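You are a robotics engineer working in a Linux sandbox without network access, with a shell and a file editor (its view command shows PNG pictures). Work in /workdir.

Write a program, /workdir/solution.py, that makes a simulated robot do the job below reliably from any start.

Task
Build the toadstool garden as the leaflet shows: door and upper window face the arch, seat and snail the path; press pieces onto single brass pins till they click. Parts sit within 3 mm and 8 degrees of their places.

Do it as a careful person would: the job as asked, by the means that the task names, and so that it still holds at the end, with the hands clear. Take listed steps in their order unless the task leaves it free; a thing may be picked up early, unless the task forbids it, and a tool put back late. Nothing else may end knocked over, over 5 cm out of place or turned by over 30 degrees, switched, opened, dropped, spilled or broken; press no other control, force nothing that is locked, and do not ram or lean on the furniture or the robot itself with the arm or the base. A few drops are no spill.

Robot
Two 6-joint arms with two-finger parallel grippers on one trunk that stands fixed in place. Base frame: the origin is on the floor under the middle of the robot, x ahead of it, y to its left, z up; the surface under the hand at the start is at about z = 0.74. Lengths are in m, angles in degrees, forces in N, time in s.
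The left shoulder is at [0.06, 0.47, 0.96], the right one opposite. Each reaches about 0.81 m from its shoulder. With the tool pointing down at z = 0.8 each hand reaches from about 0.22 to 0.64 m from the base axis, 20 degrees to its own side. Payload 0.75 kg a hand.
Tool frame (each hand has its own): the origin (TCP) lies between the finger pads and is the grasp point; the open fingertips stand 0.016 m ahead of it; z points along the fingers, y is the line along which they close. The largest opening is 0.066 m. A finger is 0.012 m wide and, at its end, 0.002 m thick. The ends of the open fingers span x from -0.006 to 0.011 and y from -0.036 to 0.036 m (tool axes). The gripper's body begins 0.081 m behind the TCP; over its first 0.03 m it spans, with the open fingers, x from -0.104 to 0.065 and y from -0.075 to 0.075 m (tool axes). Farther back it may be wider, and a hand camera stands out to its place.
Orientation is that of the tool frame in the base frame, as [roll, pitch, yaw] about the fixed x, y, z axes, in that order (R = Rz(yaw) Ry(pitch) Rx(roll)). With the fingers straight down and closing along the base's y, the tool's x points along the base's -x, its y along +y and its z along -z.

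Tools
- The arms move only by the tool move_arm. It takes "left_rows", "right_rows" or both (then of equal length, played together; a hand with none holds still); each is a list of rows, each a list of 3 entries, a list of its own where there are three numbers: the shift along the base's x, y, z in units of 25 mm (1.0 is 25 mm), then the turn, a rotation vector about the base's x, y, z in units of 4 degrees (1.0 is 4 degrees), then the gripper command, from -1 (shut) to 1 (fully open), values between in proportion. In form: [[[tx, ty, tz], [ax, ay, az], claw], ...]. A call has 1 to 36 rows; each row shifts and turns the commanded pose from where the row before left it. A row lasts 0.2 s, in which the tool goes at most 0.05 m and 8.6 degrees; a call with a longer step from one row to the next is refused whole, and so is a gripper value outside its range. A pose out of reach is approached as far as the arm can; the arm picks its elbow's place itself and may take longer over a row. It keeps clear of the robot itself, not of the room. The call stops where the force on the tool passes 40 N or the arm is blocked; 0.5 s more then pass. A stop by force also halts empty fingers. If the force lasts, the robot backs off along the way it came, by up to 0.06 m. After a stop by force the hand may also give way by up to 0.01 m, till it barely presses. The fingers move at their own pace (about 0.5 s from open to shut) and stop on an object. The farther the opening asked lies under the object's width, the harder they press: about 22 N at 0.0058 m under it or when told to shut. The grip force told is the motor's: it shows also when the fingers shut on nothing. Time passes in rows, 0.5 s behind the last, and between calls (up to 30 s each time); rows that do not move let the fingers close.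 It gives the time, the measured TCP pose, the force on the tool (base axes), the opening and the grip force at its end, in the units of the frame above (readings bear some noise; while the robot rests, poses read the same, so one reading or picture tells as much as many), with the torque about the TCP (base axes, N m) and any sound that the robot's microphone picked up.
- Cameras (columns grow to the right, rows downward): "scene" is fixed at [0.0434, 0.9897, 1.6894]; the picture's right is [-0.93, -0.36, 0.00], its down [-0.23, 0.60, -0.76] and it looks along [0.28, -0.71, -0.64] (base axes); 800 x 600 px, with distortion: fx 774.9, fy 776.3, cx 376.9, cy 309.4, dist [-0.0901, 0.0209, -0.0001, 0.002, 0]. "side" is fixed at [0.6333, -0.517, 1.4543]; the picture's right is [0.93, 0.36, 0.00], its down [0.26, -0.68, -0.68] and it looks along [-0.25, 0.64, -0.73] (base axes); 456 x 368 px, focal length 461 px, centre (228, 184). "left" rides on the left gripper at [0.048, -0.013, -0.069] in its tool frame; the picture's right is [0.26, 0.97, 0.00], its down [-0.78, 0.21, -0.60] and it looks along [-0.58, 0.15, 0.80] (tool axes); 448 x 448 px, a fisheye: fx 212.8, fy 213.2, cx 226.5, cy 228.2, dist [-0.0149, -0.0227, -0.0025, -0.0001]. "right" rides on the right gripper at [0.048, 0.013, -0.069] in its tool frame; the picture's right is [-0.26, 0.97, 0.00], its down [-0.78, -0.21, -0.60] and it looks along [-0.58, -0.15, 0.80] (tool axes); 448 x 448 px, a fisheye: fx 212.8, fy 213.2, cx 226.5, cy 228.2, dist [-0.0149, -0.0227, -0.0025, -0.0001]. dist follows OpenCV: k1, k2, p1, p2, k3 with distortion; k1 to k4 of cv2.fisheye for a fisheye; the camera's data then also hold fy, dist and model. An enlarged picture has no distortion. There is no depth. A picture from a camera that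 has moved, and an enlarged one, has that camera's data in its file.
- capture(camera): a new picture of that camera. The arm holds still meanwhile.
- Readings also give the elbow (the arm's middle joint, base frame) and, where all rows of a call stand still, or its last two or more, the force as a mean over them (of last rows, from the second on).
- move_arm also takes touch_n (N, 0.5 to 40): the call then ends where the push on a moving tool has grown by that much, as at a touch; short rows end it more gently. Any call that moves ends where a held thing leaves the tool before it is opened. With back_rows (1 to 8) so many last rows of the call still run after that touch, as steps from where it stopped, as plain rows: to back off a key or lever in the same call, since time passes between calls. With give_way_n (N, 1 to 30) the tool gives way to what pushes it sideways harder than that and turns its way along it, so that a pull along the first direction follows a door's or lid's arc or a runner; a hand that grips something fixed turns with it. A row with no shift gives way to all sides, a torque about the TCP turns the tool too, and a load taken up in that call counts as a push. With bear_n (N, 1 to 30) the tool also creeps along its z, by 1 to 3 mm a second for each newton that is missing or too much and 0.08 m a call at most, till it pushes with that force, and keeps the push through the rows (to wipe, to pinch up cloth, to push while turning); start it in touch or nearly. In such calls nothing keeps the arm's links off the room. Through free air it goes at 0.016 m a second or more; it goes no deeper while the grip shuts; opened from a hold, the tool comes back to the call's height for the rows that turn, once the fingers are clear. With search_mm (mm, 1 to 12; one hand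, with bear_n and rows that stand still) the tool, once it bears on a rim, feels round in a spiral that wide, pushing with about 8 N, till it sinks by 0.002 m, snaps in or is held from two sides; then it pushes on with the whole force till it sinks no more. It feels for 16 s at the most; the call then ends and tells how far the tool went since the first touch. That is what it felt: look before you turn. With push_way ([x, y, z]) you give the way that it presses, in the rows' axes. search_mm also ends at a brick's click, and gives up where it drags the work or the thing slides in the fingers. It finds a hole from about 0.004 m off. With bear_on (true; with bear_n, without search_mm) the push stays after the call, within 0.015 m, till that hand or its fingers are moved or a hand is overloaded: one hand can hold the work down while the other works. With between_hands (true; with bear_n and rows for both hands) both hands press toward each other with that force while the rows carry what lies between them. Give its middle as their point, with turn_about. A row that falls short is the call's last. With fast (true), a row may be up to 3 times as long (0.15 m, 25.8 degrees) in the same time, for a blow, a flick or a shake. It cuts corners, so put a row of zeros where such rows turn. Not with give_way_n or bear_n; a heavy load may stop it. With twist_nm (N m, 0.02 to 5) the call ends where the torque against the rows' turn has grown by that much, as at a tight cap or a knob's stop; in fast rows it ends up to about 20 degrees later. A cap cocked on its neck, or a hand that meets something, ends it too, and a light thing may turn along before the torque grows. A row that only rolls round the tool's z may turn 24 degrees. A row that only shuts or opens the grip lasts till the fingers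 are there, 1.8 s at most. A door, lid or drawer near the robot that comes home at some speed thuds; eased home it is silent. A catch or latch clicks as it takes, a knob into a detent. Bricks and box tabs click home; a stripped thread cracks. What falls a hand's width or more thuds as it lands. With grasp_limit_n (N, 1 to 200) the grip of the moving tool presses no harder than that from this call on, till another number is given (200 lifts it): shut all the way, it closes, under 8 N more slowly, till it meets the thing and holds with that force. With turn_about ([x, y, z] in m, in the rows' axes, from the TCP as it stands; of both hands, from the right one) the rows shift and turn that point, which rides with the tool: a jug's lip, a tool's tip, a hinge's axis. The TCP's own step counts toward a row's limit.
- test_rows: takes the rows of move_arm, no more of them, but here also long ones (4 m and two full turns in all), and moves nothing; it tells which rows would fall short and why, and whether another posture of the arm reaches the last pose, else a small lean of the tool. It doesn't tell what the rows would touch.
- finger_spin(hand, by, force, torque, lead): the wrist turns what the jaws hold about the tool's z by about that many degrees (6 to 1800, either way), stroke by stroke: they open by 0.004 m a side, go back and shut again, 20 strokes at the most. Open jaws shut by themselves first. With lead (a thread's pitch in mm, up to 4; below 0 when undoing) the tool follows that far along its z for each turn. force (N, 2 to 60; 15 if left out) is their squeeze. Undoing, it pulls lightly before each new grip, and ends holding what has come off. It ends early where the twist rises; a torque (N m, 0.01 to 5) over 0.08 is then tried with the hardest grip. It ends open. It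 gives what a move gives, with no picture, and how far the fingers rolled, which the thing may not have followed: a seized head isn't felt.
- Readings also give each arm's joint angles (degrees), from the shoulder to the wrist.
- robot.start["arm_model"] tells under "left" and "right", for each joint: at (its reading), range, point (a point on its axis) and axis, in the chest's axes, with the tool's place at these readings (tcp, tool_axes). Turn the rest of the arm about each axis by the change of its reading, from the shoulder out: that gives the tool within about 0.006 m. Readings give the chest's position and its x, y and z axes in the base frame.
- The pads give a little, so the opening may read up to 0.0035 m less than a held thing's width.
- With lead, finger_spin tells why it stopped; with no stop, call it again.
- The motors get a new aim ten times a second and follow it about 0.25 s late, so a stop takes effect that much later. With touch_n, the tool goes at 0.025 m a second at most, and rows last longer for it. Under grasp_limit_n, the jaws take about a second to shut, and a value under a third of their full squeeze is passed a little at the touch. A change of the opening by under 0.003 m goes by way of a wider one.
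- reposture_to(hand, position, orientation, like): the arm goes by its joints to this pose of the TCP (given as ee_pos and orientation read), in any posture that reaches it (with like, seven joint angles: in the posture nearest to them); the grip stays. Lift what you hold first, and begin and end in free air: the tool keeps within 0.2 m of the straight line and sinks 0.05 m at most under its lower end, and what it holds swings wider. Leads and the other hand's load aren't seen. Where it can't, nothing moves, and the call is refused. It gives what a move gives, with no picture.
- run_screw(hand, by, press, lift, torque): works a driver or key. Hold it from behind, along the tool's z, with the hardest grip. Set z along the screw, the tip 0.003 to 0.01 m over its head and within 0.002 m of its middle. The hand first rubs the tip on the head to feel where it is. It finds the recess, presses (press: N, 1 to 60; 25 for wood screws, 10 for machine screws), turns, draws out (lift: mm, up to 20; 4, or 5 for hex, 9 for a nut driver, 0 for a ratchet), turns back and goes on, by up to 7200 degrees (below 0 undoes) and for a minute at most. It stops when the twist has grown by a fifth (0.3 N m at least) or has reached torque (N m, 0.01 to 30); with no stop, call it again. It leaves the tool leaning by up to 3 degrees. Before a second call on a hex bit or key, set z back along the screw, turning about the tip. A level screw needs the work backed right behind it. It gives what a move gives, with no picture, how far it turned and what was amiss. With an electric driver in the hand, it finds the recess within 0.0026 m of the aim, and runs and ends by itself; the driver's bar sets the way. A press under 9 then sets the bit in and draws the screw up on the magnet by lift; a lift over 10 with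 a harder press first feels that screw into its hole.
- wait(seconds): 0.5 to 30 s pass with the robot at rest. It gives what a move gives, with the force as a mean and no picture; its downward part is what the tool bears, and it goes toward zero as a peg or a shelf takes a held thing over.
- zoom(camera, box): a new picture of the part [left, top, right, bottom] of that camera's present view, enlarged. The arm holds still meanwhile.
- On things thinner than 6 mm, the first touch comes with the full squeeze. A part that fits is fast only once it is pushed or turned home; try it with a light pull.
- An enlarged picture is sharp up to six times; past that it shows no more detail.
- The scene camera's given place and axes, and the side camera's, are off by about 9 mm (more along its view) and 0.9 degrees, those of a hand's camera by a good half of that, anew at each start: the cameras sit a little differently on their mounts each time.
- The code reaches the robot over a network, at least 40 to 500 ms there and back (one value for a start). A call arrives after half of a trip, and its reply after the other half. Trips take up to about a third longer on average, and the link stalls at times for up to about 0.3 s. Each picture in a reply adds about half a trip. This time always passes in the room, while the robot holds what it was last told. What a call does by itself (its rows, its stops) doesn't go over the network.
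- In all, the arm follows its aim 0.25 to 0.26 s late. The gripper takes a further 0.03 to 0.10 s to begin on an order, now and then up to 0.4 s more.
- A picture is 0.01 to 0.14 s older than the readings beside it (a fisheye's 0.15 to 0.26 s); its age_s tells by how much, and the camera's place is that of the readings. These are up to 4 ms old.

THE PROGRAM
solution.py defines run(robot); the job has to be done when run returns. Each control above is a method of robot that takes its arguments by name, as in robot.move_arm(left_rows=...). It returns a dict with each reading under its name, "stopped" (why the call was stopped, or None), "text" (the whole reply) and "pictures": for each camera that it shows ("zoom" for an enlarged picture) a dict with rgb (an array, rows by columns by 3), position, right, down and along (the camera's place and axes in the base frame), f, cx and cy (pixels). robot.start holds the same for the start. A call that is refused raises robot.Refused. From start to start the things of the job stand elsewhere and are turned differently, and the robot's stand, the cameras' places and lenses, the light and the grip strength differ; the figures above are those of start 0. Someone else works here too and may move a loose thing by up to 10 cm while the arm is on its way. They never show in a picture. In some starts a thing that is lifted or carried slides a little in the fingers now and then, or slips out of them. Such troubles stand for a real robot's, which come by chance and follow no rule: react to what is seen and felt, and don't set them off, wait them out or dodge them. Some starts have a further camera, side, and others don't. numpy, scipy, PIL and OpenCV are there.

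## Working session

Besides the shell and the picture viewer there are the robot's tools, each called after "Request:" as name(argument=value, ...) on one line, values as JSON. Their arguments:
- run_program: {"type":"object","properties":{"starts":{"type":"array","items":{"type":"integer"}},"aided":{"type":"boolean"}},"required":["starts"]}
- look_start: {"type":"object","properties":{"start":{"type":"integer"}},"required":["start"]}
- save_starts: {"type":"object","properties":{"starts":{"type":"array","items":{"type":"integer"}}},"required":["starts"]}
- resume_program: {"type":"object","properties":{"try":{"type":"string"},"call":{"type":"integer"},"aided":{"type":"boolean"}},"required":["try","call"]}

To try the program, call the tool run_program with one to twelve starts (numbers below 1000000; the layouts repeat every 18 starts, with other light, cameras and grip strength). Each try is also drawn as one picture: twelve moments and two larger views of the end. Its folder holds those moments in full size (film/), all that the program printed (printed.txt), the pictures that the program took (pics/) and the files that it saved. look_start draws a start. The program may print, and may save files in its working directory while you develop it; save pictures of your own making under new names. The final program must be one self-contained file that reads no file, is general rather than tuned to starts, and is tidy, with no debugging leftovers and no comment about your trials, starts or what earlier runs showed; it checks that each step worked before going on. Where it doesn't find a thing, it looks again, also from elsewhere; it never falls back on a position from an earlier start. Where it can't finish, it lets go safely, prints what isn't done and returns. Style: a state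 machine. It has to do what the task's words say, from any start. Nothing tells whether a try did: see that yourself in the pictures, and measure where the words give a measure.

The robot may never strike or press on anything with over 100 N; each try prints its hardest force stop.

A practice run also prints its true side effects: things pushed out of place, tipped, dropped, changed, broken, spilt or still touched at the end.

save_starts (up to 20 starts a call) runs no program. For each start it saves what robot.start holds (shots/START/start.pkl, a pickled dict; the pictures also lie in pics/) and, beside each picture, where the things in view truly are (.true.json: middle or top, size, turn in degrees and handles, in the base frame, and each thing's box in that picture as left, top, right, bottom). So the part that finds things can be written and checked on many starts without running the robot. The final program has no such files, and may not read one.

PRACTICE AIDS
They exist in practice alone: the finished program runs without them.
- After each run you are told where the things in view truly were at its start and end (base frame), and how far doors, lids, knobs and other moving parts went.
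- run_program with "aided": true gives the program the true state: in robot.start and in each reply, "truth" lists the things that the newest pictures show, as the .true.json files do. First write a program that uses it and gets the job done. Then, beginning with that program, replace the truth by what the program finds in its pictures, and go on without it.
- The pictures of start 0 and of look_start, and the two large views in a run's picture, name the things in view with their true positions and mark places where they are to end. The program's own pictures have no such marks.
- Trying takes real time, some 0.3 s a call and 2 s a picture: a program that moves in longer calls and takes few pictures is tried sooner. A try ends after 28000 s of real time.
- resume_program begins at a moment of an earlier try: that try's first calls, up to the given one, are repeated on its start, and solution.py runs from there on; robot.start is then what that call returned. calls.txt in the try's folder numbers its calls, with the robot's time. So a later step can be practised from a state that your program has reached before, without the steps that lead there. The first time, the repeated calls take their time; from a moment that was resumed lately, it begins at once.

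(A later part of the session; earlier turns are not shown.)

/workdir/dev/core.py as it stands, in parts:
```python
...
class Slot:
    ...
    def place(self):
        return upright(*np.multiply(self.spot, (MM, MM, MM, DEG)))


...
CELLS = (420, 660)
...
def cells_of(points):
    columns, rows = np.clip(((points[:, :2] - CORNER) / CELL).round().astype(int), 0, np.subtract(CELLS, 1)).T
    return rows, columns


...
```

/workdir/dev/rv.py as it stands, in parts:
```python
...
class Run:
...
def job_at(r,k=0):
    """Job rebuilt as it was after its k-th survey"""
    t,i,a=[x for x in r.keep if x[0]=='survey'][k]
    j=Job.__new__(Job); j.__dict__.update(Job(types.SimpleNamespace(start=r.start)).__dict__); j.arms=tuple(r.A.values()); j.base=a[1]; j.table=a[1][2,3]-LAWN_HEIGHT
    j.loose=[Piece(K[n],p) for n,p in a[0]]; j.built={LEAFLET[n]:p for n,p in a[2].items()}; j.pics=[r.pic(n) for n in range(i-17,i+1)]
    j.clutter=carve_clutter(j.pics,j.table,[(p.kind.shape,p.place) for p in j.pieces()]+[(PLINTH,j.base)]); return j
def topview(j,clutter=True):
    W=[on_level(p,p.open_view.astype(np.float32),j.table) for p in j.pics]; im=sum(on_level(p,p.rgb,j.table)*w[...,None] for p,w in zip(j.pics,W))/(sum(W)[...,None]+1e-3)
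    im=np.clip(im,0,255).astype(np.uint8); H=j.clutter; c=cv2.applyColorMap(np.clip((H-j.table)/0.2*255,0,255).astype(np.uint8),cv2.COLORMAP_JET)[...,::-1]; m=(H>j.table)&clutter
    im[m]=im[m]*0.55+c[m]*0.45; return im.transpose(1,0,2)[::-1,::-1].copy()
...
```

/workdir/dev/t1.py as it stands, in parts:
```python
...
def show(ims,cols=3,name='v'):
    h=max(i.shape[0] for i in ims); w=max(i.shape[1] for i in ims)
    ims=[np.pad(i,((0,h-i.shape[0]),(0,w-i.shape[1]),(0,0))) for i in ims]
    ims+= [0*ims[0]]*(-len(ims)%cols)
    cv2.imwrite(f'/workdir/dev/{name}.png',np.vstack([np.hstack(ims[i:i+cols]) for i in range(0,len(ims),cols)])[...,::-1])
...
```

```bash
cd /workdir && cat src/d_kit.py src/h_find.py
```

```text
# ---------------------------------------------------------------- the kit

# The base's frame lies in the middle of the lawn, with y from the arch to the ring.
LAWN_SIZE = np.array([240, 170]) * MM
LAWN_HEIGHT = 18 * MM
RING = (0, 32)
PINS = [(-88, 58), (85, 60), (-72, 10), (-70, -36), (55, 8), (73, -34), (-28, -35),
        (33, -23), (33, -43), (93.5, 17), (106.5, 17)]
PINS += [(side * x, y) for side in (-1, 1)
         for x, y in ((106, -18), (106, -54), (37, -71), (73, -71), (14, -71))]
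LAWN = [Solid("grass", slab(240, 170, 18, -0.8, 0))]
BASE = LAWN + [brass_pin(x, y) for x, y in PINS]
BASE += [Solid("stone", lathe([(1, 0), (1, 0.05)]) * (6.24, 5.16, 1) + (k % 2 * 2 - 1, -5.1 - 14.28 * k, 0))
         for k in range(6)]
PLINTH = [Solid("brown", slab(240, 170, 18, -18, 0))]
BASE_SKIN = skin(BASE + [Solid("grey", lathe([(23, 0), (23, 7)], *RING))], 1.5 * MM)

# Each colour in shade and in full light, as seen by a camera that shows the grass as GRASS.
GRASS = np.array([90.0, 120.0, 66.0])
COLOURS = {
    "grass": [(40, 56, 32), (115, 148, 84)],
    "mat": [(60, 47, 54), (205, 164, 186)],
    "wood": [(63, 53, 40), (213, 182, 142)],
    "brass": [(70, 58, 15), (132, 103, 45), (203, 169, 100)],
    "stone": [(110, 105, 100), (190, 185, 175)],
    "black": [(16, 15, 16), (70, 70, 74)],
    "white": [(90, 86, 80), (250, 244, 234)],
    "grey": [(55, 53, 51), (150, 147, 145)],
    "beige": [(62, 53, 43), (132, 117, 98), (228, 208, 176)],
    "brown": [(36, 24, 18), (110, 76, 58)],
    "blue": [(22, 35, 58), (80, 114, 172)],
    "water": [(30, 49, 61), (62, 92, 111)],
    "fir": [(13, 21, 13), (24, 39, 25), (52, 78, 52), (74, 108, 74)],
    "red": [(80, 31, 28), (162, 68, 61), (200, 98, 90)],
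    "orange": [(90, 53, 25), (180, 109, 51), (225, 146, 88)],
    "yellow": [(120, 95, 30), (195, 161, 58), (232, 197, 97)],
    "amber": [(125, 104, 50), (185, 158, 95), (225, 200, 140)],
    "pane": [(75, 53, 24), (180, 140, 78)],
    "purple": [(55, 40, 76), (110, 85, 149), (140, 115, 182)],
}


@dataclass
class Grip:
    """Where the pads meet a piece, in millimetres and degrees in the piece's frame."""
    spot: tuple
    width: float                # at the pads
    headings: tuple = tuple(range(0, 360, 15))
    skew: float = 0             # how far off these headings the hand may come
    flat: bool = False          # the pads turn the piece straight as they shut
    cost: float = 0.0


ALONG, ACROSS = (0, 180), (90, 270)


class Kind:
    """A sort of piece. Its frame lies in the middle of its foot; period is the turn after which it looks the same."""

    def __init__(self, name, key, shape, grips, period=0, depth=9, clicks=False):
        self.name, self.grips, self.clicks = name, grips, clicks
        self.colour, self.core = key[0], np.array([0, 0, key[1] * MM])
        self.shape = [Solid(colour, points) for colour, points in shape]
        self.period, self.depth = period * DEG, depth * MM
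        self.skin = skin(self.shape, 1.5 * MM)
        self.height = self.skin[:, 2].max()
        self.radius = norm(self.skin[:, :2], axis=1).max()


def window(angle, radius, height):
    return "brown", rod((0, 2 - radius, height), (0, -radius, height), 6.8, 16) @ rot((0, 0, angle * DEG)).T


def toadstool(colour):
    return Kind(colour + " toadstool", (colour, 26),
                [("beige", lathe([(9.25, 0), (9.25, 4), (6.9, 20)])),
                 (colour, lathe([(13.6, 20.8), (13.85, 23), (13.45, 27), (11.75, 31), (8.15, 34), (1, 36.1)]))],
                [Grip((0, 0, 24), 27)], clicks=True)


BOW = [(14 * math.cos(a), 0, 37 + 13.85 * math.sin(a)) for a in np.linspace(0, math.pi, 9)]
FENCE = Kind("fence", ("white", 16),
             [("white", lathe([(5.8, 0), (5.8, 26.9), (3.5, 30)], x)) for x in (-18, 18)]
             + [("white", np.r_[box((x - 2.6, x + 2.6), (-2.5, 2.5), (3, 24.8)), box((x,), (-2.5, 2.5), (27.9,))])
                for x in (-8, 0, 8)]
             + [("white", box((-13, 13), (-1.5, 1.5), (z - 1.4, z + 1.4))) for z in (9.4, 20.4)],
             [Grip((-18, 0, 17), 11.6, (0,), 24), Grip((18, 0, 17), 11.6, (180,), 24),
              Grip((18, 0, 17), 11.6, (0,)), Grip((-18, 0, 17), 11.6, (180,)),
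              Grip((0, 0, 17), 47.6, ACROSS)], period=180)
ARCH = Kind("arch", ("brown", 50),
            [("brown", lathe([(5.75, 0), (5.75, 35.8), (4.6, 37)], x)) for x in (-14, 14)]
            + [("brown", rod(start, end, 3.85)) for start, end in zip(BOW, BOW[1:])],
            [Grip((-14, 0, 22), 11.4, (0,), 36), Grip((14, 0, 22), 11.4, (180,), 36),
             Grip((14, 0, 24), 11.4, (0,)), Grip((-14, 0, 24), 11.4, (180,)),
             Grip((0, 0, 28), 39.4, ACROSS)], period=180)
SEAT = Kind("seat", ("blue", 15),
            [("blue", lathe([(5.7, 0), (5.7, 14)], x)) for x in (-10, 10)]
            + [("blue", box((-17.8, 17.8), (-7.9, 7.9), (13.4, 16.7))),
               ("blue", box((-17.8, 17.8), (5.1, 7.9), (15, 29.6)))],
            [Grip((0, 0, 15.5), 15.8, ALONG, 24, True), Grip((0, 3, 16), 36, ACROSS)], period=360)
SNAIL = Kind("snail", ("orange", 22),
             [("beige", lathe([(5.8, 0), (5.8, 11.2), (4, 12.7)], x)) for x in (-6.5, 6.5)]
             + [("orange", np.r_[rod((3, -3, 21.9), (3, 3, 21.9), 10.45, 24), rod((3, -5, 21.9), (3, 5, 21.9), 7.1, 24)]),
                ("beige", rod((-7, 0, 10.7), (-14, 0, 16.7), 3.9)), ("beige", rod((-14, 0, 16.7), (-17.6, 0, 22.3), 3.9))],
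             [Grip((3, 0, 22), 11.8, ALONG, 36, True), Grip((-4, 0, 22), 34.7, ACROSS, cost=8)], period=360)
LAMP = Kind("lamp", ("black", 56),
            [("black", lathe([(9.45, 0), (9.45, 3), (5.9, 5)])), ("black", lathe([(5.9, 5), (5.9, 13.7), (3, 17.2)])),
             ("black", lathe([(3, 17.2), (3, 41.9)], sides=12)), ("brass", lathe([(6.2, 41.9), (6.45, 53.9)])),
             ("black", lathe([(8.45, 53.9), (8.45, 55.5), (1, 61.4)]))],
            [Grip((0, 0, 12), 11.8), Grip((0, 0, 15), 11.8, cost=3), Grip((0, 0, 54.5), 16.9, cost=15)], clicks=True)
WELL = Kind("well", ("water", 20),
            [("grey", lathe([(14.5, 0), (15.1, 3), (15.25, 19), (14.2, 21.1)])),
             ("water", lathe([(10.5, 20), (10.5, 20.5)]))],
            [Grip((0, 0, 14), 29)], clicks=True)
TREE = Kind("tree", ("fir", 25),
            [("brown", lathe([(11, 0), (11, 2), (6, 11)])),
             ("fir", lathe([(12, 11.7), (16.4, 15.7), (16.4, 20.7), (11, 32)], sides=20)),
             ("fir", lathe([(14, 30.6), (14, 35.8), (9, 48)], sides=20)),
             ("fir", lathe([(9.3, 45), (9.3, 49.1), (0.6, 66.1)], sides=20))],
            [Grip((0, 0, 17), 31)], clicks=True)
TEA_LIGHT = Kind("tea light", ("white", 10),
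                 [("white", lathe([(18.55, 0), (18.55, 15.6), (18.3, 16)], sides=32)),
                  ("amber", lathe([(2.6, 16), (4.35, 22.4), (0.8, 33.5)], sides=12))],
                 [Grip((0, 0, 16), 36.8)], depth=7)
LOWER = Kind("lower storey", ("beige", 30),
             [("beige", lathe([(28.1, 0), (29, 10), (28.7, 25), (27.5, 45.8)], sides=36)),
              ("brown", np.r_[box((-9, 9), (-27.8, -27), (1, 25)), box((-2, 2), (-29.5, -27), (1, 30))]),
              window(75, 28.9, 25.2), window(-75, 28.9, 25.2)],
             [Grip((0, 0, 39), 56)], period=360, depth=7)
UPPER = Kind("upper storey", ("beige", 36),
             [("beige", lathe([(22.2, 0), (22.2, 6.5)], sides=36)),
              ("brown", lathe([(28.35, 6.5), (28.35, 10.8)], sides=36)),
              ("beige", lathe([(25.4, 10.8), (23.45, 43.9)], sides=36)),
              ("beige", lathe([(5.85, 43.9), (5.85, 52.7), (4, 54)])), window(0, 24.9, 23.6)],
             [Grip((0, 0, 37), 48)], period=360, depth=6)
ROOF = Kind("roof", ("red", 12),
            [("red", lathe([(45.2, 0), (47, 4), (45, 10), (40.4, 17), (33.6, 24), (23.4, 30), (15, 33), (9, 35)], sides=40)),
             ("beige", lathe([(10.8, 34), (10.05, 53.2)])), ("brass", lathe([(2.4, 53.2), (2.4, 60.8), (1.2, 62)], sides=12))],
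            [Grip((0, 0, 45), 20)], depth=10)
CAP = Kind("small cap", ("red", 9),
           [("red", lathe([(17.5, 0), (17.8, 4), (17.6, 8), (14.4, 13), (9.8, 18), (5.5, 22)], sides=32)),
            ("red", lathe([(4.5, 22), (1, 28)], sides=12))],
           [Grip((0, 0, 8.5), 34)], clicks=True)
ORANGE, PURPLE, YELLOW = (toadstool(colour) for colour in ("orange", "purple", "yellow"))

STOREYS = (LOWER, UPPER)
KINDS = [ROOF, UPPER, LOWER, TEA_LIGHT, TREE, CAP, WELL, SEAT, PURPLE, YELLOW, ORANGE, SNAIL, LAMP, ARCH, FENCE]


@dataclass(eq=False)
class Slot:
    """Where a piece belongs: the leaflet's step, and x, y, z and yaw on the base."""
    step: int
    kind: Kind
    spot: tuple

    @property
    def place(self):
        return upright(*np.multiply(self.spot, (MM, MM, MM, DEG)))


LEAFLET = [
    Slot(2, FENCE, (-106, -36, 0, 90)), Slot(2, FENCE, (106, -36, 0, 90)),
    Slot(2, FENCE, (-55, -71, 0, 0)), Slot(2, FENCE, (55, -71, 0, 0)), Slot(2, ARCH, (0, -71, 0, 0)),
    Slot(3, SNAIL, (100, 17, 0, 0)), Slot(3, SEAT, (33, -33, 0, -90)), Slot(3, LAMP, (-28, -35, 0, 0)),
    Slot(4, WELL, (73, -34, 0, 0)), Slot(4, ORANGE, (55, 8, 0, 0)),
    Slot(4, PURPLE, (-70, -36, 0, 0)), Slot(4, YELLOW, (-72, 10, 0, 0)),
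    Slot(5, TEA_LIGHT, (*RING, 0, 0)), Slot(5, TREE, (-88, 58, 0, 0)), Slot(5, TREE, (85, 60, 0, 0)),
]
HOUSE = [Slot(6, LOWER, (*RING, 0, 0)), Slot(7, UPPER, (*RING, 40, 0)),
         Slot(8, ROOF, (*RING, 84, 0)), Slot(9, CAP, (*RING, 137, 0))]
LEAFLET += HOUSE
UNDER = dict(zip(HOUSE[1:], HOUSE))
# ---------------------------------------------------------------- finding pieces

CELL = 2 * MM
CORNER = np.array([0.1, -0.66])     # the maps of the table begin here
CELLS = (420, 660)


def on_level(picture, image, height):
    """An image of the picture's size, laid onto the table's map at some height."""
    return cv2.warpPerspective(image, picture.homography(pose((*CORNER, height)), CELL), CELLS,
                               flags=cv2.WARP_INVERSE_MAP | cv2.INTER_LINEAR)


def colour_spots(pictures, kind, height, count):
    """The places where all pictures show a patch of the kind's colour and size at this height."""
    total = views = 0
    for picture in pictures:
        in_view = picture.open_view.astype(np.float32)
        total = total + on_level(picture, picture.likeness(kind.colour) * in_view, height)
        views = views + on_level(picture, in_view, height)
    share, size = total / (views + 0.2), min(kind.radius, 0.03) / CELL
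    score = cv2.GaussianBlur(share, (0, 0), 0.3 * size) - cv2.GaussianBlur(share, (0, 0), 1.2 * size)
    rows, columns = np.nonzero((score == cv2.dilate(score, np.ones((15, 15)))) & (score > 0.04))
    best = np.argsort(-score[rows, columns])[:count]
    return CORNER + np.c_[columns[best], rows[best]] * CELL


def best_views(pictures, point, count=4):
    """The pictures that show a point, those first that have it near their middle."""
    showing = [picture for picture in pictures if picture.shows(point, 15)]
    return sorted(showing, key=lambda picture: norm(picture.project(point) - picture.size / 2))[:count]


def sweep(pictures, shape, places, radius):
    """Of these poses and all their level shifts within the radius, the one that best frames the shape's colours."""
    shifts = box(*[np.linspace(-radius, radius, 13)] * 2, (0,))
    colours = {solid.colour for solid in shape}
    maps = [{colour: cv2.blur(picture.likeness(colour), (3, 3)) for colour in colours} for picture in pictures]
    best, most = places[0], -1
    for place in places:
        scores, count = np.zeros(len(shifts)), 10
        for picture, likeness in zip(pictures, maps):
            outline = trace(picture, shape, place, spacing=6)
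            moves = picture.project(place[:3, 3] + shifts) - picture.project(place[:3, 3])
            step = outline.normals * radius / 7 * picture.focal / norm(place[:3, 3] - picture.place[:3, 3])
            count += len(step)
            for colour in np.unique(outline.colours):
                rows = outline.colours == colour
                inside, outside = (cv2.remap(likeness[colour], (pixels[rows] + moves[:, None]).astype(np.float32),
                                             None, cv2.INTER_NEAREST)
                                   for pixels in (outline.pixels - step, outline.pixels + step))
                scores += (inside * (1 - outside)).sum(1)
        if scores.max() / count > most:
            best, most = pose(shifts[scores.argmax()]) @ place, scores.max() / count
    return best


def turns_of(kind, place, stride):
    """The pose turned about the vertical into all ways that look different."""
    return [nudged(place, np.r_[0, 0, 0, 0, 0, yaw]) for yaw in np.arange(0, max(kind.period, DEG), stride)]


def examine(pictures, kind, place):
    """Fits a standing piece whose place is known roughly and whose turn is not."""
    views = best_views(pictures, apply(place, kind.core))
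    if not views:
        return Fit(place)
    if kind.radius > 16 * MM:
        place = sweep(views, kind.shape, turns_of(kind, place, 30 * DEG)[:6], kind.radius)
    place = sweep(views, kind.shape, turns_of(kind, place, 15 * DEG), 9 * MM)
    return fit_shape(views, kind.shape, place, UPRIGHT, (6, 4, 2))


def swung(held, angle):
    """A pose in the tool's frame, turned about the line through the pads."""
    return pose(PAD, rot((0, angle, 0))) @ pose(-PAD) @ held


def play_in_fingers(tool, place, spread):
    """Covariance of a held piece's pose, from deviations in the tool's axes about the pads."""
    axes, lever = tool[:3, :3], place[:3, 3] - apply(tool, PAD)
    effect = np.block([[axes, np.cross(axes.T, lever).T], [np.zeros((3, 3)), axes]]) * spread
    return effect @ effect.T


def fit_held(picture, kind, tool, place, spread):
    freedom = play_in_fingers(tool, place, np.multiply(spread, np.repeat([MM, DEG], 3)))
    return fit_shape([picture], kind.shape, place, freedom, (12, 6, 3, 2, 2))


def find_slipped(picture, kind, tool, held):
    """Fits a piece that may have slid down between the pads and swung about them."""
    fits = []
    for slide in np.arange(-4, 26, 4) * MM:
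        lower = inv(tool) @ raised(tool @ held, -slide)
        places = [tool @ swung(lower, angle * DEG) for angle in range(-96, 97, 8)]
        fits.append(fit_held(picture, kind, tool, sweep([picture], kind.shape, places, 3 * MM), (4, 0.5, 4, 3, 8, 4)))
    return max(fits, key=lambda fit: fit.support * min(fit.length, 120))


def turn_by_marks(pictures, kind, place):
    """A round piece turned so that its door and windows match the pictures, and whether any was seen."""
    marks = [solid for solid in kind.shape if norm(solid.points.mean(0)[:2]) > 0.02]
    spots = skin(marks, 1.5 * MM)
    places = turns_of(kind, place, 3 * DEG)
    found, missed = np.zeros((2, len(places)))
    for picture in pictures:
        marked = np.maximum(picture.likeness("brown"), picture.likeness("pane"))
        points = np.array([apply(turned, spots) for turned in places])
        outward, sight = (points - place[:3, 3]) * (1, 1, 0), picture.place[:3, 3] - points
        facing = (outward * sight).sum(2) / norm(outward, axis=2) / norm(sight, axis=2)
        pixels = picture.project(points)
        columns, rows = np.moveaxis(np.clip(pixels, 0, picture.size - 1).astype(int), -1, 0)
        weights = np.maximum(facing - 0.15, 0) * picture.holds(pixels) * picture.open_view[rows, columns]
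        found += (weights * marked[rows, columns]).sum(1)
        missed += (weights * (1 - marked[rows, columns])).sum(1)
    best = np.argmax(found - 0.6 * missed)
    log('   marks', kind.name, found[best].round(1), missed[best].round(1), round(yaw_of(places[best]) / DEG))  # DEV
    return places[best], bool(found[best] > max(8, missed[best]))


@dataclass(eq=False)
class Piece:
    kind: Kind
    place: np.ndarray
    turn_seen: bool = True
    detours: int = 0

    @property
    def core(self):
        return apply(self.place, self.kind.core)

    def covers(self, point):
        """Whether a point lies in the piece or close above or beside it."""
        return norm(apply(self.place, self.kind.skin[::8])[:, :2] - point[:2], axis=1).min() < 5 * MM


def find_standing(pictures, kind, level, count, known):
    """Up to count pieces of a kind that stand on this level and are not among the known ones."""
    sure, doubtful = [], []
    for spot in colour_spots(pictures, kind, level + kind.core[2], 24):
        if len(sure) < count and not any(piece.covers(spot) for piece in known + sure):
            fit = examine(pictures, kind, upright(*spot, level))
            if fit.length > 40 and not any(piece.covers(fit.place[:2, 3]) for piece in known + sure):
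                if fit.support > 0.68:
                    sure.append(Piece(kind, fit.place, kind not in STOREYS))
                elif fit.support > 0.5:
                    doubtful.append(fit)
    for fit in sorted(doubtful, key=lambda fit: -fit.support):
        if len(sure) < count and not any(piece.covers(fit.place[:2, 3]) for piece in sure):
            sure.append(Piece(kind, fit.place, kind not in STOREYS))
    return sure
```

```bash
cd /workdir && cat src/e_vision.py src/c_shapes.py; cat dev/t1.py | head -30
```

```text
# ---------------------------------------------------------------- pictures

def colour_space(rgb):
    red, green, blue = np.moveaxis(np.log(np.asarray(rgb, np.float32) + 12), -1, 0)
    return np.stack([(red - green) / 0.06, (blue - green) / 0.07, (red + green + blue) / 0.5], -1)


def likeness_tables():
    """For each colour, how much every RGB value looks like it, from 0 to 1."""
    levels = np.arange(64) * 4 + 2
    values = colour_space(np.stack(np.meshgrid(levels, levels, levels, indexing="ij"), -1).reshape(-1, 3))
    tables = {}
    for name, shades in COLOURS.items():
        shades = colour_space(shades)
        nearest = np.inf
        for dark, light in zip(shades, shades[1:]):
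            span = light - dark
            along = np.clip((values - dark) @ span / (span @ span), 0, 1)
            nearest = np.minimum(nearest, ((values - dark - along[:, None] * span) ** 2).sum(1))
        leeway = 4 + 0.06 * np.sum(shades[-1, :2] ** 2)
        tables[name] = (1 / (1 + (nearest / leeway) ** 2)).astype(np.float32)
    return tables


LIKENESS = likeness_tables()


def colour_index(rgb):
    level = np.clip(rgb, 0, 255).astype(np.int32) // 4
    return level[..., 0] * 4096 + level[..., 1] * 64 + level[..., 2]


def greenish(rgb):
    red, green, blue = np.moveaxis(rgb, -1, 0)
    return (green > 1.14 * red + 2) & (green < 1.7 * red) & (green > 1.4 * blue + 2)


class Picture:
    """A picture without distortion, its camera's pose and what stands in the way."""

    def __init__(self, data, place, gain=1.0, hand=()):
        self.rgb = cv2.GaussianBlur((data["rgb"] * gain).astype(np.float32), (0, 0), 0.6)
        self.size = np.array(self.rgb.shape[1::-1])
        self.focal, self.centre = data["f"], np.array([data["cx"], data["cy"]])
        self.place = place
        self.hand = list(hand)

    def project(self, points):
        seen = apply(inv(self.place), points)
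        return seen[..., :2] / np.maximum(seen[..., 2:], MM) * self.focal + self.centre

    def rays(self, pixels):
        flat = (np.asarray(pixels, float) - self.centre) / self.focal
        return np.concatenate([flat, np.ones_like(flat[..., :1])], -1) @ self.place[:3, :3].T

    def onto_level(self, pixels, height):
        rays, eye = self.rays(pixels), self.place[:3, 3]
        return eye + rays * (height - eye[2]) / np.minimum(rays[..., 2:], -0.05)

    def holds(self, pixels, margin=3):
        return ((pixels > margin) & (pixels < self.size - 1 - margin)).all(-1)

    def colours_at(self, pixels):
        pixels = pixels.astype(np.float32)
        return cv2.remap(self.rgb, pixels[..., 0], pixels[..., 1], cv2.INTER_LINEAR,
                         borderMode=cv2.BORDER_REPLICATE)

    def index(self):
        return colour_index(self.rgb)

    def likeness(self, colour):
        return LIKENESS[colour][self.index]

    def homography(self, plane, cell):
        """The map to pixels from square cells on a frame's x-y plane."""
        lens = np.array([[self.focal, 0, self.centre[0]], [0, self.focal, self.centre[1]], [0, 0, 1]])
        return lens @ (inv(self.place) @ plane)[:3, [0, 1, 3]] * (cell, cell, 1)

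    def open_view(self):
        return ~self.cover(self.hand, self.place, 4)

    def shows(self, point, margin=3):
        pixel = self.project(point)
        return bool(self.holds(pixel, margin) and self.open_view[int(pixel[1]), int(pixel[0])])

    def cover(self, solids, place, margin):
        """Mask of the pixels that the solids cover."""
        mask = np.zeros(self.size[::-1], np.uint8)
        for solid in solids:
            pixels = np.clip(self.project(apply(place, solid.points)), -9999, 9999)
            cv2.fillConvexPoly(mask, cv2.convexHull(pixels.round().astype(np.int32)), 1)
        return cv2.dilate(mask, np.ones((2 * margin + 1,) * 2)) > 0

    def slopes(self, points, pivot):
        """Change of the points' pixels with a shift and a turn about the pivot."""
        axes = self.place[:3, :3]
        seen = (points - self.place[:3, 3]) @ axes
        shift = (axes.T[:2] - seen[:, :2, None] / seen[:, 2:, None] * axes[:, 2]) * self.focal / seen[:, 2:, None]
        return np.concatenate([shift, np.cross((points - pivot)[:, None], shift)], -1)


@dataclass
class Outline:
    points: np.ndarray      # in the shape's frame
    pixels: np.ndarray
    normals: np.ndarray
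    colours: np.ndarray


def trace(picture, shape, place, others=(), spacing=3.0):
    """The visible borders of a shape's colours; others are (shape, place) pairs that may hide them."""
    samples, frames = [], []
    for solid in shape:
        pixels = picture.project(apply(place, solid.points))
        frames.append((solid, place, pixels))
        corner = cv2.convexHull(pixels.astype(np.float32), returnPoints=False).ravel()
        after = np.roll(corner, -1)
        sides = pixels[after] - pixels[corner]
        lengths = norm(sides, axis=1) + 1e-9
        ends = np.cumsum(lengths)
        at = np.arange(0.5, ends[-1], max(spacing, ends[-1] / 400))
        k = np.searchsorted(ends, at)
        share = ((ends[k] - at) / lengths[k])[:, None]
        samples.append((solid.points[corner[k]] * share + solid.points[after[k]] * (1 - share),
                        sides[k][:, ::-1] * (1, -1) / lengths[k, None], np.full(len(k), solid.colour)))
    for solids, where in [*others, (picture.hand, picture.place)]:
        frames += [(solid, where, picture.project(apply(where, solid.points))) for solid in solids]
    points, normals, colours = (np.concatenate(column) for column in zip(*samples))
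    world = apply(place, points)
    pixels = picture.project(world)
    depth = apply(inv(picture.place), world)[:, 2]
    keep = picture.holds(pixels) & (depth > 0.02)
    beside = pixels + 1.5 * normals
    rays = picture.rays(beside)
    for solid, where, spread in frames:
        near = np.flatnonzero(keep & ((beside > spread.min(0)) & (beside < spread.max(0))).all(1))
        if len(near):
            entry = solid.entry(apply(inv(where), picture.place[:3, 3]), rays[near] @ where[:3, :3])
            merged = (colours[near] == solid.colour) & np.isfinite(entry)
            keep[near[merged | (entry < depth[near] - 1.2 * MM)]] = False
    return Outline(points[keep], pixels[keep], normals[keep], colours[keep])


def find_edges(picture, outline, span):
    """Offsets along the normals to the likeliest edge of the right colour, and its worth from 0 to 1."""
    steps = np.arange(-span - 2.5, span + 2.6, 0.5)
    strip = picture.colours_at(outline.pixels[:, None] + outline.normals[:, None] * steps[:, None])
    index = colour_index(strip)
    like = np.zeros(index.shape, np.float32)
    for colour in np.unique(outline.colours):
        rows = outline.colours == colour
        like[rows] = LIKENESS[colour][index[rows]]
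    change = norm(strip[:, 6:-4] - strip[:, 4:-6], axis=2)
    before, after = norm(strip[:, 5:-5] - strip[:, 3:-7], axis=2), norm(strip[:, 7:-3] - strip[:, 5:-5], axis=2)
    inside, outside = np.maximum(like[:, :-10], like[:, 2:-8]), like[:, 10:]
    contrast = ((strip[:, 9:-1] - strip[:, 1:-9]) ** 2).sum(2)
    worth = ((change >= before) & (change >= after)) * contrast / (contrast + 250) * inside * (1 - 0.8 * outside)
    worth *= change / (change.max(1, keepdims=True) * 0.3 + change * 0.7 + 1e-6)
    best = np.argmax(worth * np.exp(-(steps[5:-5] / span) ** 2), 1)
    pick = np.arange(len(best)), best
    bend = before[pick] + after[pick] - 2 * change[pick] - 1e-6
    return steps[5:-5][best] + 0.5 * np.clip((before[pick] - after[pick]) / (2 * bend), -1, 1), worth[pick]


UPRIGHT = np.array([50 * MM, 50 * MM, 1.0 * MM, 0.01 * DEG, 0.01 * DEG, 60 * DEG])
FREE = np.array([50 * MM] * 3 + [30 * DEG] * 3)


@dataclass
class Fit:
    place: np.ndarray
    support: float = 0.0    # share of the outline that lies on fitting edges
    length: int = 0         # number of outline points in view
    certainty: np.ndarray = None


def fit_shape(pictures, shape, place, freedom, spans=(6, 4, 2, 2), others=(), prior=None):
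    """Moves the shape till its outline lies on the pictures' edges.

    freedom holds the standard deviations about the prior pose, or a whole covariance matrix.
    """
    prior = place if prior is None else prior
    stiffness = np.linalg.inv(freedom) if freedom.ndim == 2 else np.diag(freedom ** -2.0)
    fit = Fit(place)
    for span in spans:
        found = []
        for picture in pictures:
            outline = trace(picture, shape, fit.place, others)
            if len(outline.points):
                slopes = picture.slopes(apply(fit.place, outline.points), fit.place[:3, 3])
                found.append((np.einsum("ni,nij->nj", outline.normals, slopes), *find_edges(picture, outline, span)))
        if not found:
            return Fit(fit.place)
        slopes, offsets, worth = (np.concatenate(column) for column in zip(*found))
        step = np.zeros(6)
        for width in (span / 2, span / 3, span / 4, span / 4):
            weights = worth / (width ** 2 + (offsets - slopes @ step) ** 2) / 3
            certainty = slopes.T @ (slopes * weights[:, None])
            step = np.linalg.solve(certainty + stiffness,
                                   slopes.T @ (weights * offsets) + stiffness @ gap(fit.place, prior))
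        support = np.mean((np.abs(offsets - slopes @ step) < 1.2) * np.minimum(worth / 0.25, 1))
        fit = Fit(nudged(fit.place, step), support, len(worth), certainty)
    return fit




# ---------------------------------------------------------------- shapes

class Solid:
    """A convex body of one colour; a shape is a list of these."""

    def __init__(self, colour, millimetres):
        points = np.asarray(millimetres, float) * MM
        hull = ConvexHull(points)
        self.colour = colour
        self.points = points[hull.vertices]
        self.planes = np.unique(hull.equations.round(6), axis=0).astype(np.float32)
        self.faces = points[hull.simplices]

    def entry(self, origin, rays):
        """How far along each ray the solid begins; infinite for a miss."""
        slope = rays.astype(np.float32) @ self.planes[:, :3].T
        room = -(self.planes @ np.append(origin, 1).astype(np.float32))
        reach = room / np.where(slope == 0, 1e-12, slope)
        enter = np.where(slope < 0, reach, -np.inf).max(1)
        leave = np.where(slope >= 0, reach, np.inf).min(1)
        return np.where(enter < leave, enter, np.inf)


def skin(shape, spacing):
    """Points all over the surface of a shape."""
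    points = []
    for face in np.concatenate([solid.faces for solid in shape]):
        count = int(norm(face - np.roll(face, 1, 0), axis=1).max() / spacing) + 1
        points.append(face[0] + (np.c_[np.triu_indices(count + 1)] / count) @ (face[1] - face[2], face[2] - face[0]))
    points = np.vstack(points)
    return points[np.unique((points / spacing).round(), axis=0, return_index=True)[1]]


def lathe(profile, x=0.0, y=0.0, sides=24):
    """Points of a body turned about the vertical through (x, y), from (radius, height) pairs."""
    angles = np.arange(sides) * 2 * math.pi / sides
    swell = 2 / (1 + math.cos(math.pi / sides))
    return np.array([(x + r * swell * math.cos(a), y + r * swell * math.sin(a), z)
                     for r, z in profile for a in angles])


def box(xs, ys, zs):
    return np.array(list(itertools.product(xs, ys, zs)), float)


def slab(length, width, corner, low, high):
    return np.vstack([lathe([(corner, low), (corner, high)], x, y, 40)
                      for x in (corner - length / 2, length / 2 - corner)
                      for y in (corner - width / 2, width / 2 - corner)])


def rod(start, end, radius, sides=12):
    start, way = np.array(start, float), np.subtract(end, start)
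    turn = Rotation.align_vectors([way], [(0, 0, 1)])[0].as_matrix()
    return lathe([(radius, 0), (radius, norm(way))], sides=sides) @ turn.T + start


def brass_pin(x, y, z=0.0):
    return Solid("brass", lathe([(2.5, z), (2.5, z + 7.8), (1.3, z + 9)], x, y, 12))


import sys; sys.path.insert(0,'/workdir/dev')
from core import *
import pickle,time
np.set_printoptions(precision=2,suppress=True,linewidth=170)
def camplace(c):
    u,_,vt=np.linalg.svd(np.array([c['right'],c['down'],c['along']]).T); return pose(c['position'],u@vt)
def draw(pic,shape,place,others=(),scale=2,img=None,col=(0,255,255)):
    im=cv2.resize(np.clip(pic.rgb*1.25,0,255).astype(np.uint8),None,fx=scale,fy=scale,interpolation=cv2.INTER_CUBIC) if img is None else img
    o=trace(pic,shape,place,others,spacing=2)
    for p in ((o.pixels+0.5)*scale-0.5).round().astype(int): im[p[1],p[0]]=col
    return im
def show(ims,cols=3,name='v'):
    h=max(i.shape[0] for i in ims); w=max(i.shape[1] for i in ims)
    ims=[np.pad(i,((0,h-i.shape[0]),(0,w-i.shape[1]),(0,0))) for i in ims]
    ims+= [0*ims[0]]*(-len(ims)%cols)
    cv2.imwrite(f'/workdir/dev/{name}.png',np.vstack([np.hstack(ims[i:i+cols]) for i in range(0,len(ims),cols)])[...,::-1])
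import types
def load(path):
    D=pickle.load(open(path,'rb')); A={}
    for side,v in D['arms'].items():
        a=Arm(types.SimpleNamespace(start=D['start']),side); a.offsets,a.mount,a.gain=v[:3]; A[side]=a
        if len(v)>3: a.root=v[3]
    if len(v)==3 and all('cam' in s for s in D['shots'][:1]):
        D['base'],D['rms']=calibrate([(A[s['side']],s['q'],s['cam']) for s in D['shots'] if 'cam' in s],upright(*D['base'][:2,3],0.758,yaw_of(D['base'])))
    for s in D['shots']:
        a=A[s['side']]; s['tool']=a.forward(s['q']+a.offsets)
        s['pic']=Picture(s['data'],s['tool']@a.mount,a.gain,[Solid('black',apply(inv(a.mount),p*MM)/MM) for p in finger_points(s['opening'])])
    D['A']=A; return D

def section(pic,place,axis,level,ur,vr,sc=4,grid=10,gamma=0.6,gain=1.0):
```

```bash
cd /workdir && grep -v steer runs/019_start48/log.txt | awk '/aside/{f=1} f{print; n++} n>22{exit}' | cut -c1-220; echo; grep -v steer runs/019_start50/log.txt | awk '/ITEM tea/{f=1} f{print; n++} n>400{exit}' | grep -v shot | cut -c1-250 | head -30; echo; grep -E "survey|ITEM tree" runs/019_start51/log.txt | cut -c1-400 | head -4;  grep -E "survey|marks" runs/019_start45/log.txt | cut -c1-200 | tail -4
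```

```text
362/189 ITEM fence aside [280. -85.] from [ 684.4 -159.7] right [ 0.  0. 17.] tilt 40.0 cost 6.21
369/192    shot 55
369/192   look 0.93 [ 0.1 -0.7 -0.4  0.  -0.   0. ]
376/197   down [-0.3  0.1 -0.5  0.4 -0.2 -0.5]
378/198   shut 46.4 47.6 [ 1.1 -0.9  0.2  0.1 -0.4 -0.5]
387/201    shot 56
387/201   held 0.91 293 [ 0.  -0.2 -0.6 -0.   0.8 -0.3] 46.4
397/208    ! None ['heard: thud']
399/209    ! None ['heard: thud']
399/209   left [-0.8 -1.5 -0.1 -0.1  0.   0.2]
409/211 ITEM fence (-106, -36, 0, 90) from [280.8 -84.3] left [18.  0. 17.] tilt 10.0 cost 2.69
416/214    shot 57
416/214   look 0.31 [-1.4 -4.8 -0.  -0.  -0.   0.3]
416/214 TROUBLE the fence is not where it was
424/217    shot 58
428/219    shot 59
433/221    shot 60
436/223    shot 61
441/225    shot 62
446/227    shot 63
449/229    shot 64
453/231    shot 65
458/233    shot 66

767/584 ITEM tea light (0, 32, 0, 0) from [ 376.7 -290.1] right [ 0.  0. 16.] tilt 20.0 cost 2.89
772/587   look 0.99 [-0.   0.6 -0.6  0.   0.   0. ]
779/595   down [ 1.1 -0.5  0.2 -0.4  0.5 -0.4]
780/596   shut 34.8 36.8 [ 1.   0.   0.2 -0.4  0.5 -0.3]
785/599   held 0.96 160 [-0.   0.  -0.7  0.2 -0.3  0.1] 34.8
785/599   lawn [-0.6 -0.3 -0.4 -0.1  0.1  0. ]
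787/601   held 0.95 161 [-0.   0.   0.   0.1 -0.  -0.1] 34.8
787/601   lawn [ 0.   0.  -0.2 -0.2  0.  -0.1]
793/608   over [ 0.1 -0.1  6.9 -0.3  0.4 -0.6]
796/612   in [ 0.3  0.2  0.9 -0.1  0.1 -0.5] False
797/613   press 2 [ 1.3  0.7  0.7  0.1 -0.2 -0.5] False
798/615   held 0.73 163 [ 0.1  0.  -0.1 -0.1 -0.   0. ] 34.8
798/615   lawn [ 0.6 -0.   0.7 -0.1 -0.   0. ]
798/615  SEATED tea light 0 [ 0.9  0.7  0.5  0.3 -0.2 -0.5] False
801/617    ! stopped in row 5 (right hand): the held thing left the tool; the commanded pose is now the measured one ['stopped in row 5 (right hand): the held thing left the tool; the commanded pose is now the measured one']
801/617 TROUBLE the arm was stopped: stopped in row 5 (right hand): the held thing left the tool; the commanded pose is now the measured one
861/656 survey 7 [('roof', 623, 133, 3), ('uppe', 472, 106, -108), ('lowe', 321, 160, 153), ('tree', 339, -23, -3), ('tree', 646, -18, 3), ('smal', 287, 58, 4), ('tea ', 518, -86, -45)]
865/657 ITEM tea light (0, 32, 0, 0) from [517.8 -86.1] right [ 0.  0. 16.] tilt 20.0 cost 4.67
870/660   look 0.75 [-0.8  0.5 -0.   0.  -0.   0. ]
876/667   down [ 0.6 -0.9  0.4  0.8 -1.   0.2]
877/668   shut 34.8 36.8 [ 0.9 -0.5 -0.   0.6 -0.7  0.4]
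880/671   held 0.95 163 [ 0.5 -0.  -0.1 -0.3  0.7 -0.1] 34.8
880/671   lawn [ 0.2 -0.3  0.1 -0.1 -0.  -0. ]
882/673   held 0.98 162 [ 0.   0.   0.  -0.1 -0.1  0. ] 34.8
882/673   lawn [-0.3  0.3  0.1 -0.   0.   0. ]
885/676   over [ 0.5 -0.1  8.  -0.9  0.8  0.8]
887/679   in [ 1.6  0.6  6.  -0.5  0.3  0.8] False
888/680   feel 2 [ 1.4  0.5  6.  -0.6  0.3  0.8] False
888/681   feel 4 [-0.5 -1.1  0.9 -0.9  0.8  0.7] False
889/682   press 2 [-0.2 -0.4  0.6 -0.8  0.8  0.7] False

162/84 survey 19 [('roof', 630, 232, 1), ('uppe', 478, 277, -102), ('lowe', 412, 199, -73), ('tea ', 327, 171, 2), ('tree', 342, 85, 5), ('tree', 636, 4, -2), ('smal', 330, 246, -2), ('well', 532, -226, 1), ('seat', 341, -149, -69), ('purp', 586, -153, -6), ('yell', 654, -195, -5), ('oran', 432, -191, 0), ('snai', 437, -137, -172), ('lamp', 547, 181, 4), ('arch', 521, -148, -78), ('fenc', 627, -13
708/576 ITEM tree (-88, 58, 0, 0) from [342.4  84.8] left [ 0.  0. 17.] tilt 20.0 cost 0.5
814/654 survey 5 [('roof', 630, 232, 1), ('uppe', 478, 277, -102), ('lowe', 412, 199, -73), ('tree', 636, 4, -2), ('smal', 330, 246, -2)]
876/691 survey 5 [('roof', 630, 232, 1), ('uppe', 478, 277, -102), ('lowe', 412, 199, -73), ('tree', 636, 4, -2), ('smal', 330, 246, -2)]
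1272/812 survey 3 [('roof', 599, 257, -2), ('uppe', 649, 52, -10), ('smal', 339, 51, 2)]
1343/849 survey 3 [('roof', 599, 257, -2), ('uppe', 649, 52, -10), ('smal', 339, 51, 2)]
1418/886 survey 3 [('roof', 599, 257, -2), ('uppe', 649, 52, -10), ('smal', 339, 51, 2)]
1495/923 survey 3 [('roof', 599, 257, -2), ('uppe', 649, 52, -10), ('smal', 339, 51, 2)]
```

```bash
cd /workdir/dev && cat > x1.py <<'E'
from rv import *
ims=[]
for s,k in ((48,0),(50,3),(51,1),(45,2)):
    r=Run(19,s); j=job_at(r,k); im=topview(j,clutter=(s in(48,45)))
    for p in j.loose:
        c=cells_of(p.place[None,:3,3]); y,x=CELLS[0]-1-int(c[1][0]),CELLS[1]-1-int(c[0][0]); cv2.circle(im,(x,y),2,(0,255,255),-1)
    ims.append(im[60:400,60:600])
show(ims,2)
E
python x1.py
```

```text
(no output)
```

View /workdir/dev/v.png

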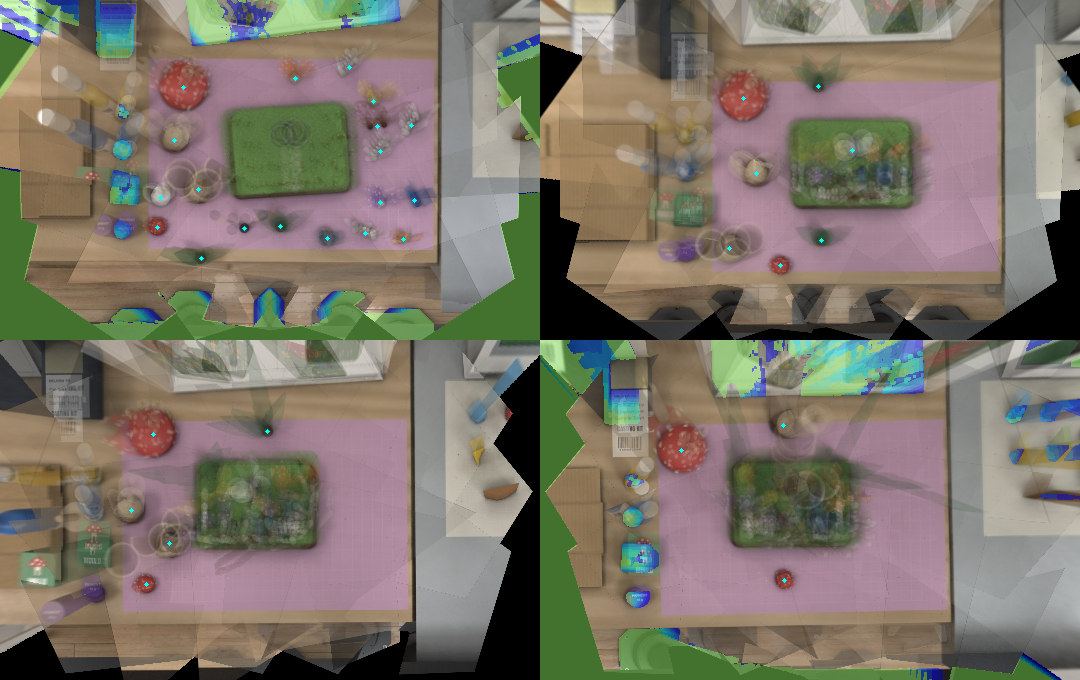

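```bash
cd /workdir && for s in 49 50; do grep -v -E "steer|shot" runs/019_start$s/log.txt | grep -A3 "ITEM lamp" | cut -c1-160 | grep -v '^--'; done; for s in 46 47; do echo; grep -E "marks" runs/019_start$s/log.txt; grep -v -E "steer" runs/019_start$s/log.txt | awk '/ITEM upper/{f=1} /ITEM roof/{f=0} f' | cut -c1-160; done
```

```text
481/272 ITEM lamp (-28, -35, 0, 0) from [ 369.6 -229.5] right [ 0.  0. 12.] tilt 0.0 cost 1.49
489/275   look 0.95 [-0.1  0.  -0.1  0.   0.  -0. ]
500/284   down [-0.1  0.3 -0.   0.8 -0.4  0.6]
501/285   shut 13.9 11.8 [-0.1  0.4  0.2  0.8 -0.5  0.6]
666/373 ITEM lamp (-28, -35, 0, 0) from [ 369.5 -229.5] right [ 0.  0. 12.] tilt 0.0 cost 1.22
673/376   look 0.96 [-0.2  0.3  0.  -0.   0.   0. ]
684/385   down [ 0.2 -0.1 -0.3 -0.3  0.4  0.1]
686/386   shut 15.1 11.8 [-0.2 -0.3 -0.4 -0.3  0.4  0.2]
772/426 ITEM lamp (-28, -35, 0, 0) from [ 369.3 -229.3] right [ 0.  0. 12.] tilt 0.0 cost 1.21
778/429   look 0.95 [-0.4  0.1  0.1 -0.   0.   0. ]
790/438   down [-0.7 -0.3 -0.2  0.2  0.2  0.8]
791/439   shut 14.2 11.8 [-0.5 -0.1  0.4  0.2  0.1  0.9]
873/479 ITEM lamp (-28, -35, 0, 0) from [ 368.9 -229.2] right [ 0.  0. 12.] tilt 0.0 cost 1.48
878/482   look 0.95 [-0.  -0.2  0.2  0.   0.  -0. ]
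889/491   down [ 0.3  0.1  0.1 -0.2  0.8  0.8]
891/492   shut 13.6 11.8 [ 0.8  1.1  0.  -0.1  0.5  0.8]
411/303 ITEM lamp (-28, -35, 0, 0) from [472.  170.3] left [ 0.  0. 12.] tilt 30.0 cost 5.67
415/306   look 0.98 [ 0.5 -0.1 -0.1 -0.   0.  -0. ]
426/319   down [-0.9 -0.2 -0.8 -0.1  1.1 -0.2]
427/320   shut 16.5 11.8 [-2.2  0.7 -2.   0.   1.  -0.5]
498/361 ITEM lamp (-28, -35, 0, 0) from [472.5 170.2] left [ 0.  0. 12.] tilt 30.0 cost 5.67
502/364   look 0.97 [ 0.4  0.9  0.6 -0.   0.   0. ]
509/373   down [ 0.7 -0.2 -1.   0.2  1.1 -0.8]
510/374   shut 15.3 11.8 [ 1.  -0.9 -0.7  0.   1.1 -0.8]
580/414 ITEM lamp (-28, -35, 0, 0) from [472.9 171.1] left [ 0.  0. 12.] tilt 30.0 cost 5.67
584/417   look 0.97 [-0.2 -0.4 -0.4 -0.   0.  -0. ]
592/427   down [ 0.8  0.4  0.6  0.2  1.3 -0.6]
593/428   shut 12.3 11.8 [ 2.6 -0.2  3.   0.3  0.8 -0.9]

165/85    marks upper storey 68.3 29.9 -96
165/85    marks lower storey 540.6 277.2 -82
792/685 ITEM upper storey (0, 32, 40, 0) from [486.8 118.9] right [ 0.  0. 37.] tilt 46.0 cost 4.25
796/688    shot 134
796/688   look 0.95 [-0.2 -0.6  0.  -0.   0.   1.4]
802/695   down [-0.7  0.2 -0.5 -0.2 -0.4 -1.3]
803/696   shut 47.4 48.0 [-0.8 -0.3 -1.7 -0.3 -0.3 -1.7]
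808/699    shot 135
808/699   held 0.84 331 [ 0.5 -0.1  0.1 -1.5  0.3 -1.4] 47.4
808/699   lawn [-0.2 -0.4 -0.9  0.  -0.1 -0. ]
808/699   under 0.93 129 [-0.4 -1.2  0.1  0.5  0.2  0.9]
810/701    shot 136
810/701   held 0.86 329 [-0.  -0.  -0.  -0.4  0.  -0.3] 47.4
810/701   lawn [ 0.5  1.6  0.6  0.  -0.1 -0.1]
810/701   under 0.91 152 [-0.5 -1.  -0.1  0.4  0.   1.3]
811/703   over [ 0.2 -0.3  5.8 -0.3  0.5  1.2]
814/707   in [ 0.8 -1.5  0.4 -0.   0.2  0.6] False
815/708   press 2 [ 1.5 -0.6 -0.6  0.2  0.1  0.3] False
816/710    shot 137
816/710   held 0.74 333 [-0.1 -0.   0.1 -0.1  0.6 -0.1] 47.4
816/710   lawn [ 0.8  0.8 -0.  -0.1 -0.1  0.2]
816/710   under 0.7 210 [ 0.2 -1.1  0.4 -0.   0.2  0.9]
816/710  SEATED upper storey 0 [ 0.6 -0.6 -1.1 -0.3  0.2  0.2] False
819/712   left [ 1.   0.4  4.2  0.1 -0.4 -0. ]
819/713    shot 138
819/713   lawn [-0.2  1.2 -0.6 -0.2 -0.  -0.1]
819/713   under 0.73 96 [ 0.2 -0.9  0.   0.1 -0.2  0.1]
819/713  CHECK upper storey 0.92 [ 0.5 -0.5 -0.7  0.2  0.7  0.1]

172/84    marks upper storey 133.2 60.0 -101
172/84    marks lower storey 269.5 140.1 -77
855/640 ITEM upper storey (0, 32, 40, 0) from [533.1 304. ] left [ 0.  0. 37.] tilt 20.0 cost 0.22
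860/643    shot 117
860/643   look 0.99 [-0.1  0.3 -0.4  0.  -0.  -0.4]
865/648   down [-0.3 -0.2  0.2  0.2  0.3  0.9]
866/649   shut 47.0 48.0 [-0.2 -0.1 -0.2  0.1  0.3  0.8]
871/652    shot 118
871/652   held 0.91 272 [-0.1 -0.1  0.   0.5  0.4  1.2] 47.0
871/652   lawn [-0.2 -0.  -0.2 -0.1  0.  -0. ]
871/652   under 0.79 138 [ 1.1  0.5  0.2 -0.1 -0.   0.4]
873/654    shot 119
873/654   held 0.94 273 [0. 0. 0. 0. 0. 0.] 47.0
873/654   lawn [-1.  -0.7 -0.3 -0.1 -0.  -0. ]
873/654   under 0.75 143 [ 1.1  0.4  0.2  0.  -0.   0.6]
879/660   over [-0.3  0.1  5.8 -0.5 -0.7  0.9]
882/664   in [-1.   0.3  0.1 -0.2 -0.4  0.8] False
883/665   press 2 [-0.1 -0.4  0.  -0.3 -0.6  0.8] False
884/667    shot 120
884/667   held 0.95 270 [-0.1  0.   0.1  0.1  0.3  0. ] 47.0
884/667   lawn [-1.1 -0.2  0.1 -0.  -0.  -0. ]
884/667   under 0.75 142 [ 1.2 -0.   0.2  0.1 -0.   0.6]
884/667  SEATED upper storey 0 [-0.4 -0.  -0.5 -0.3 -0.4  0.7] False
888/669   left [ 0.1 -0.5  0.2 -0.1  0.1  0. ]
888/670    shot 121
888/670   lawn [-1.  -0.3 -0.2 -0.   0.   0. ]
888/670   under 0.73 92 [ 1.3 -0.1 -0.   0.1  0.   0.4]
888/670  CHECK upper storey 0.97 [-0.4  0.1 -0.6  0.1  0.  -0.1]
```

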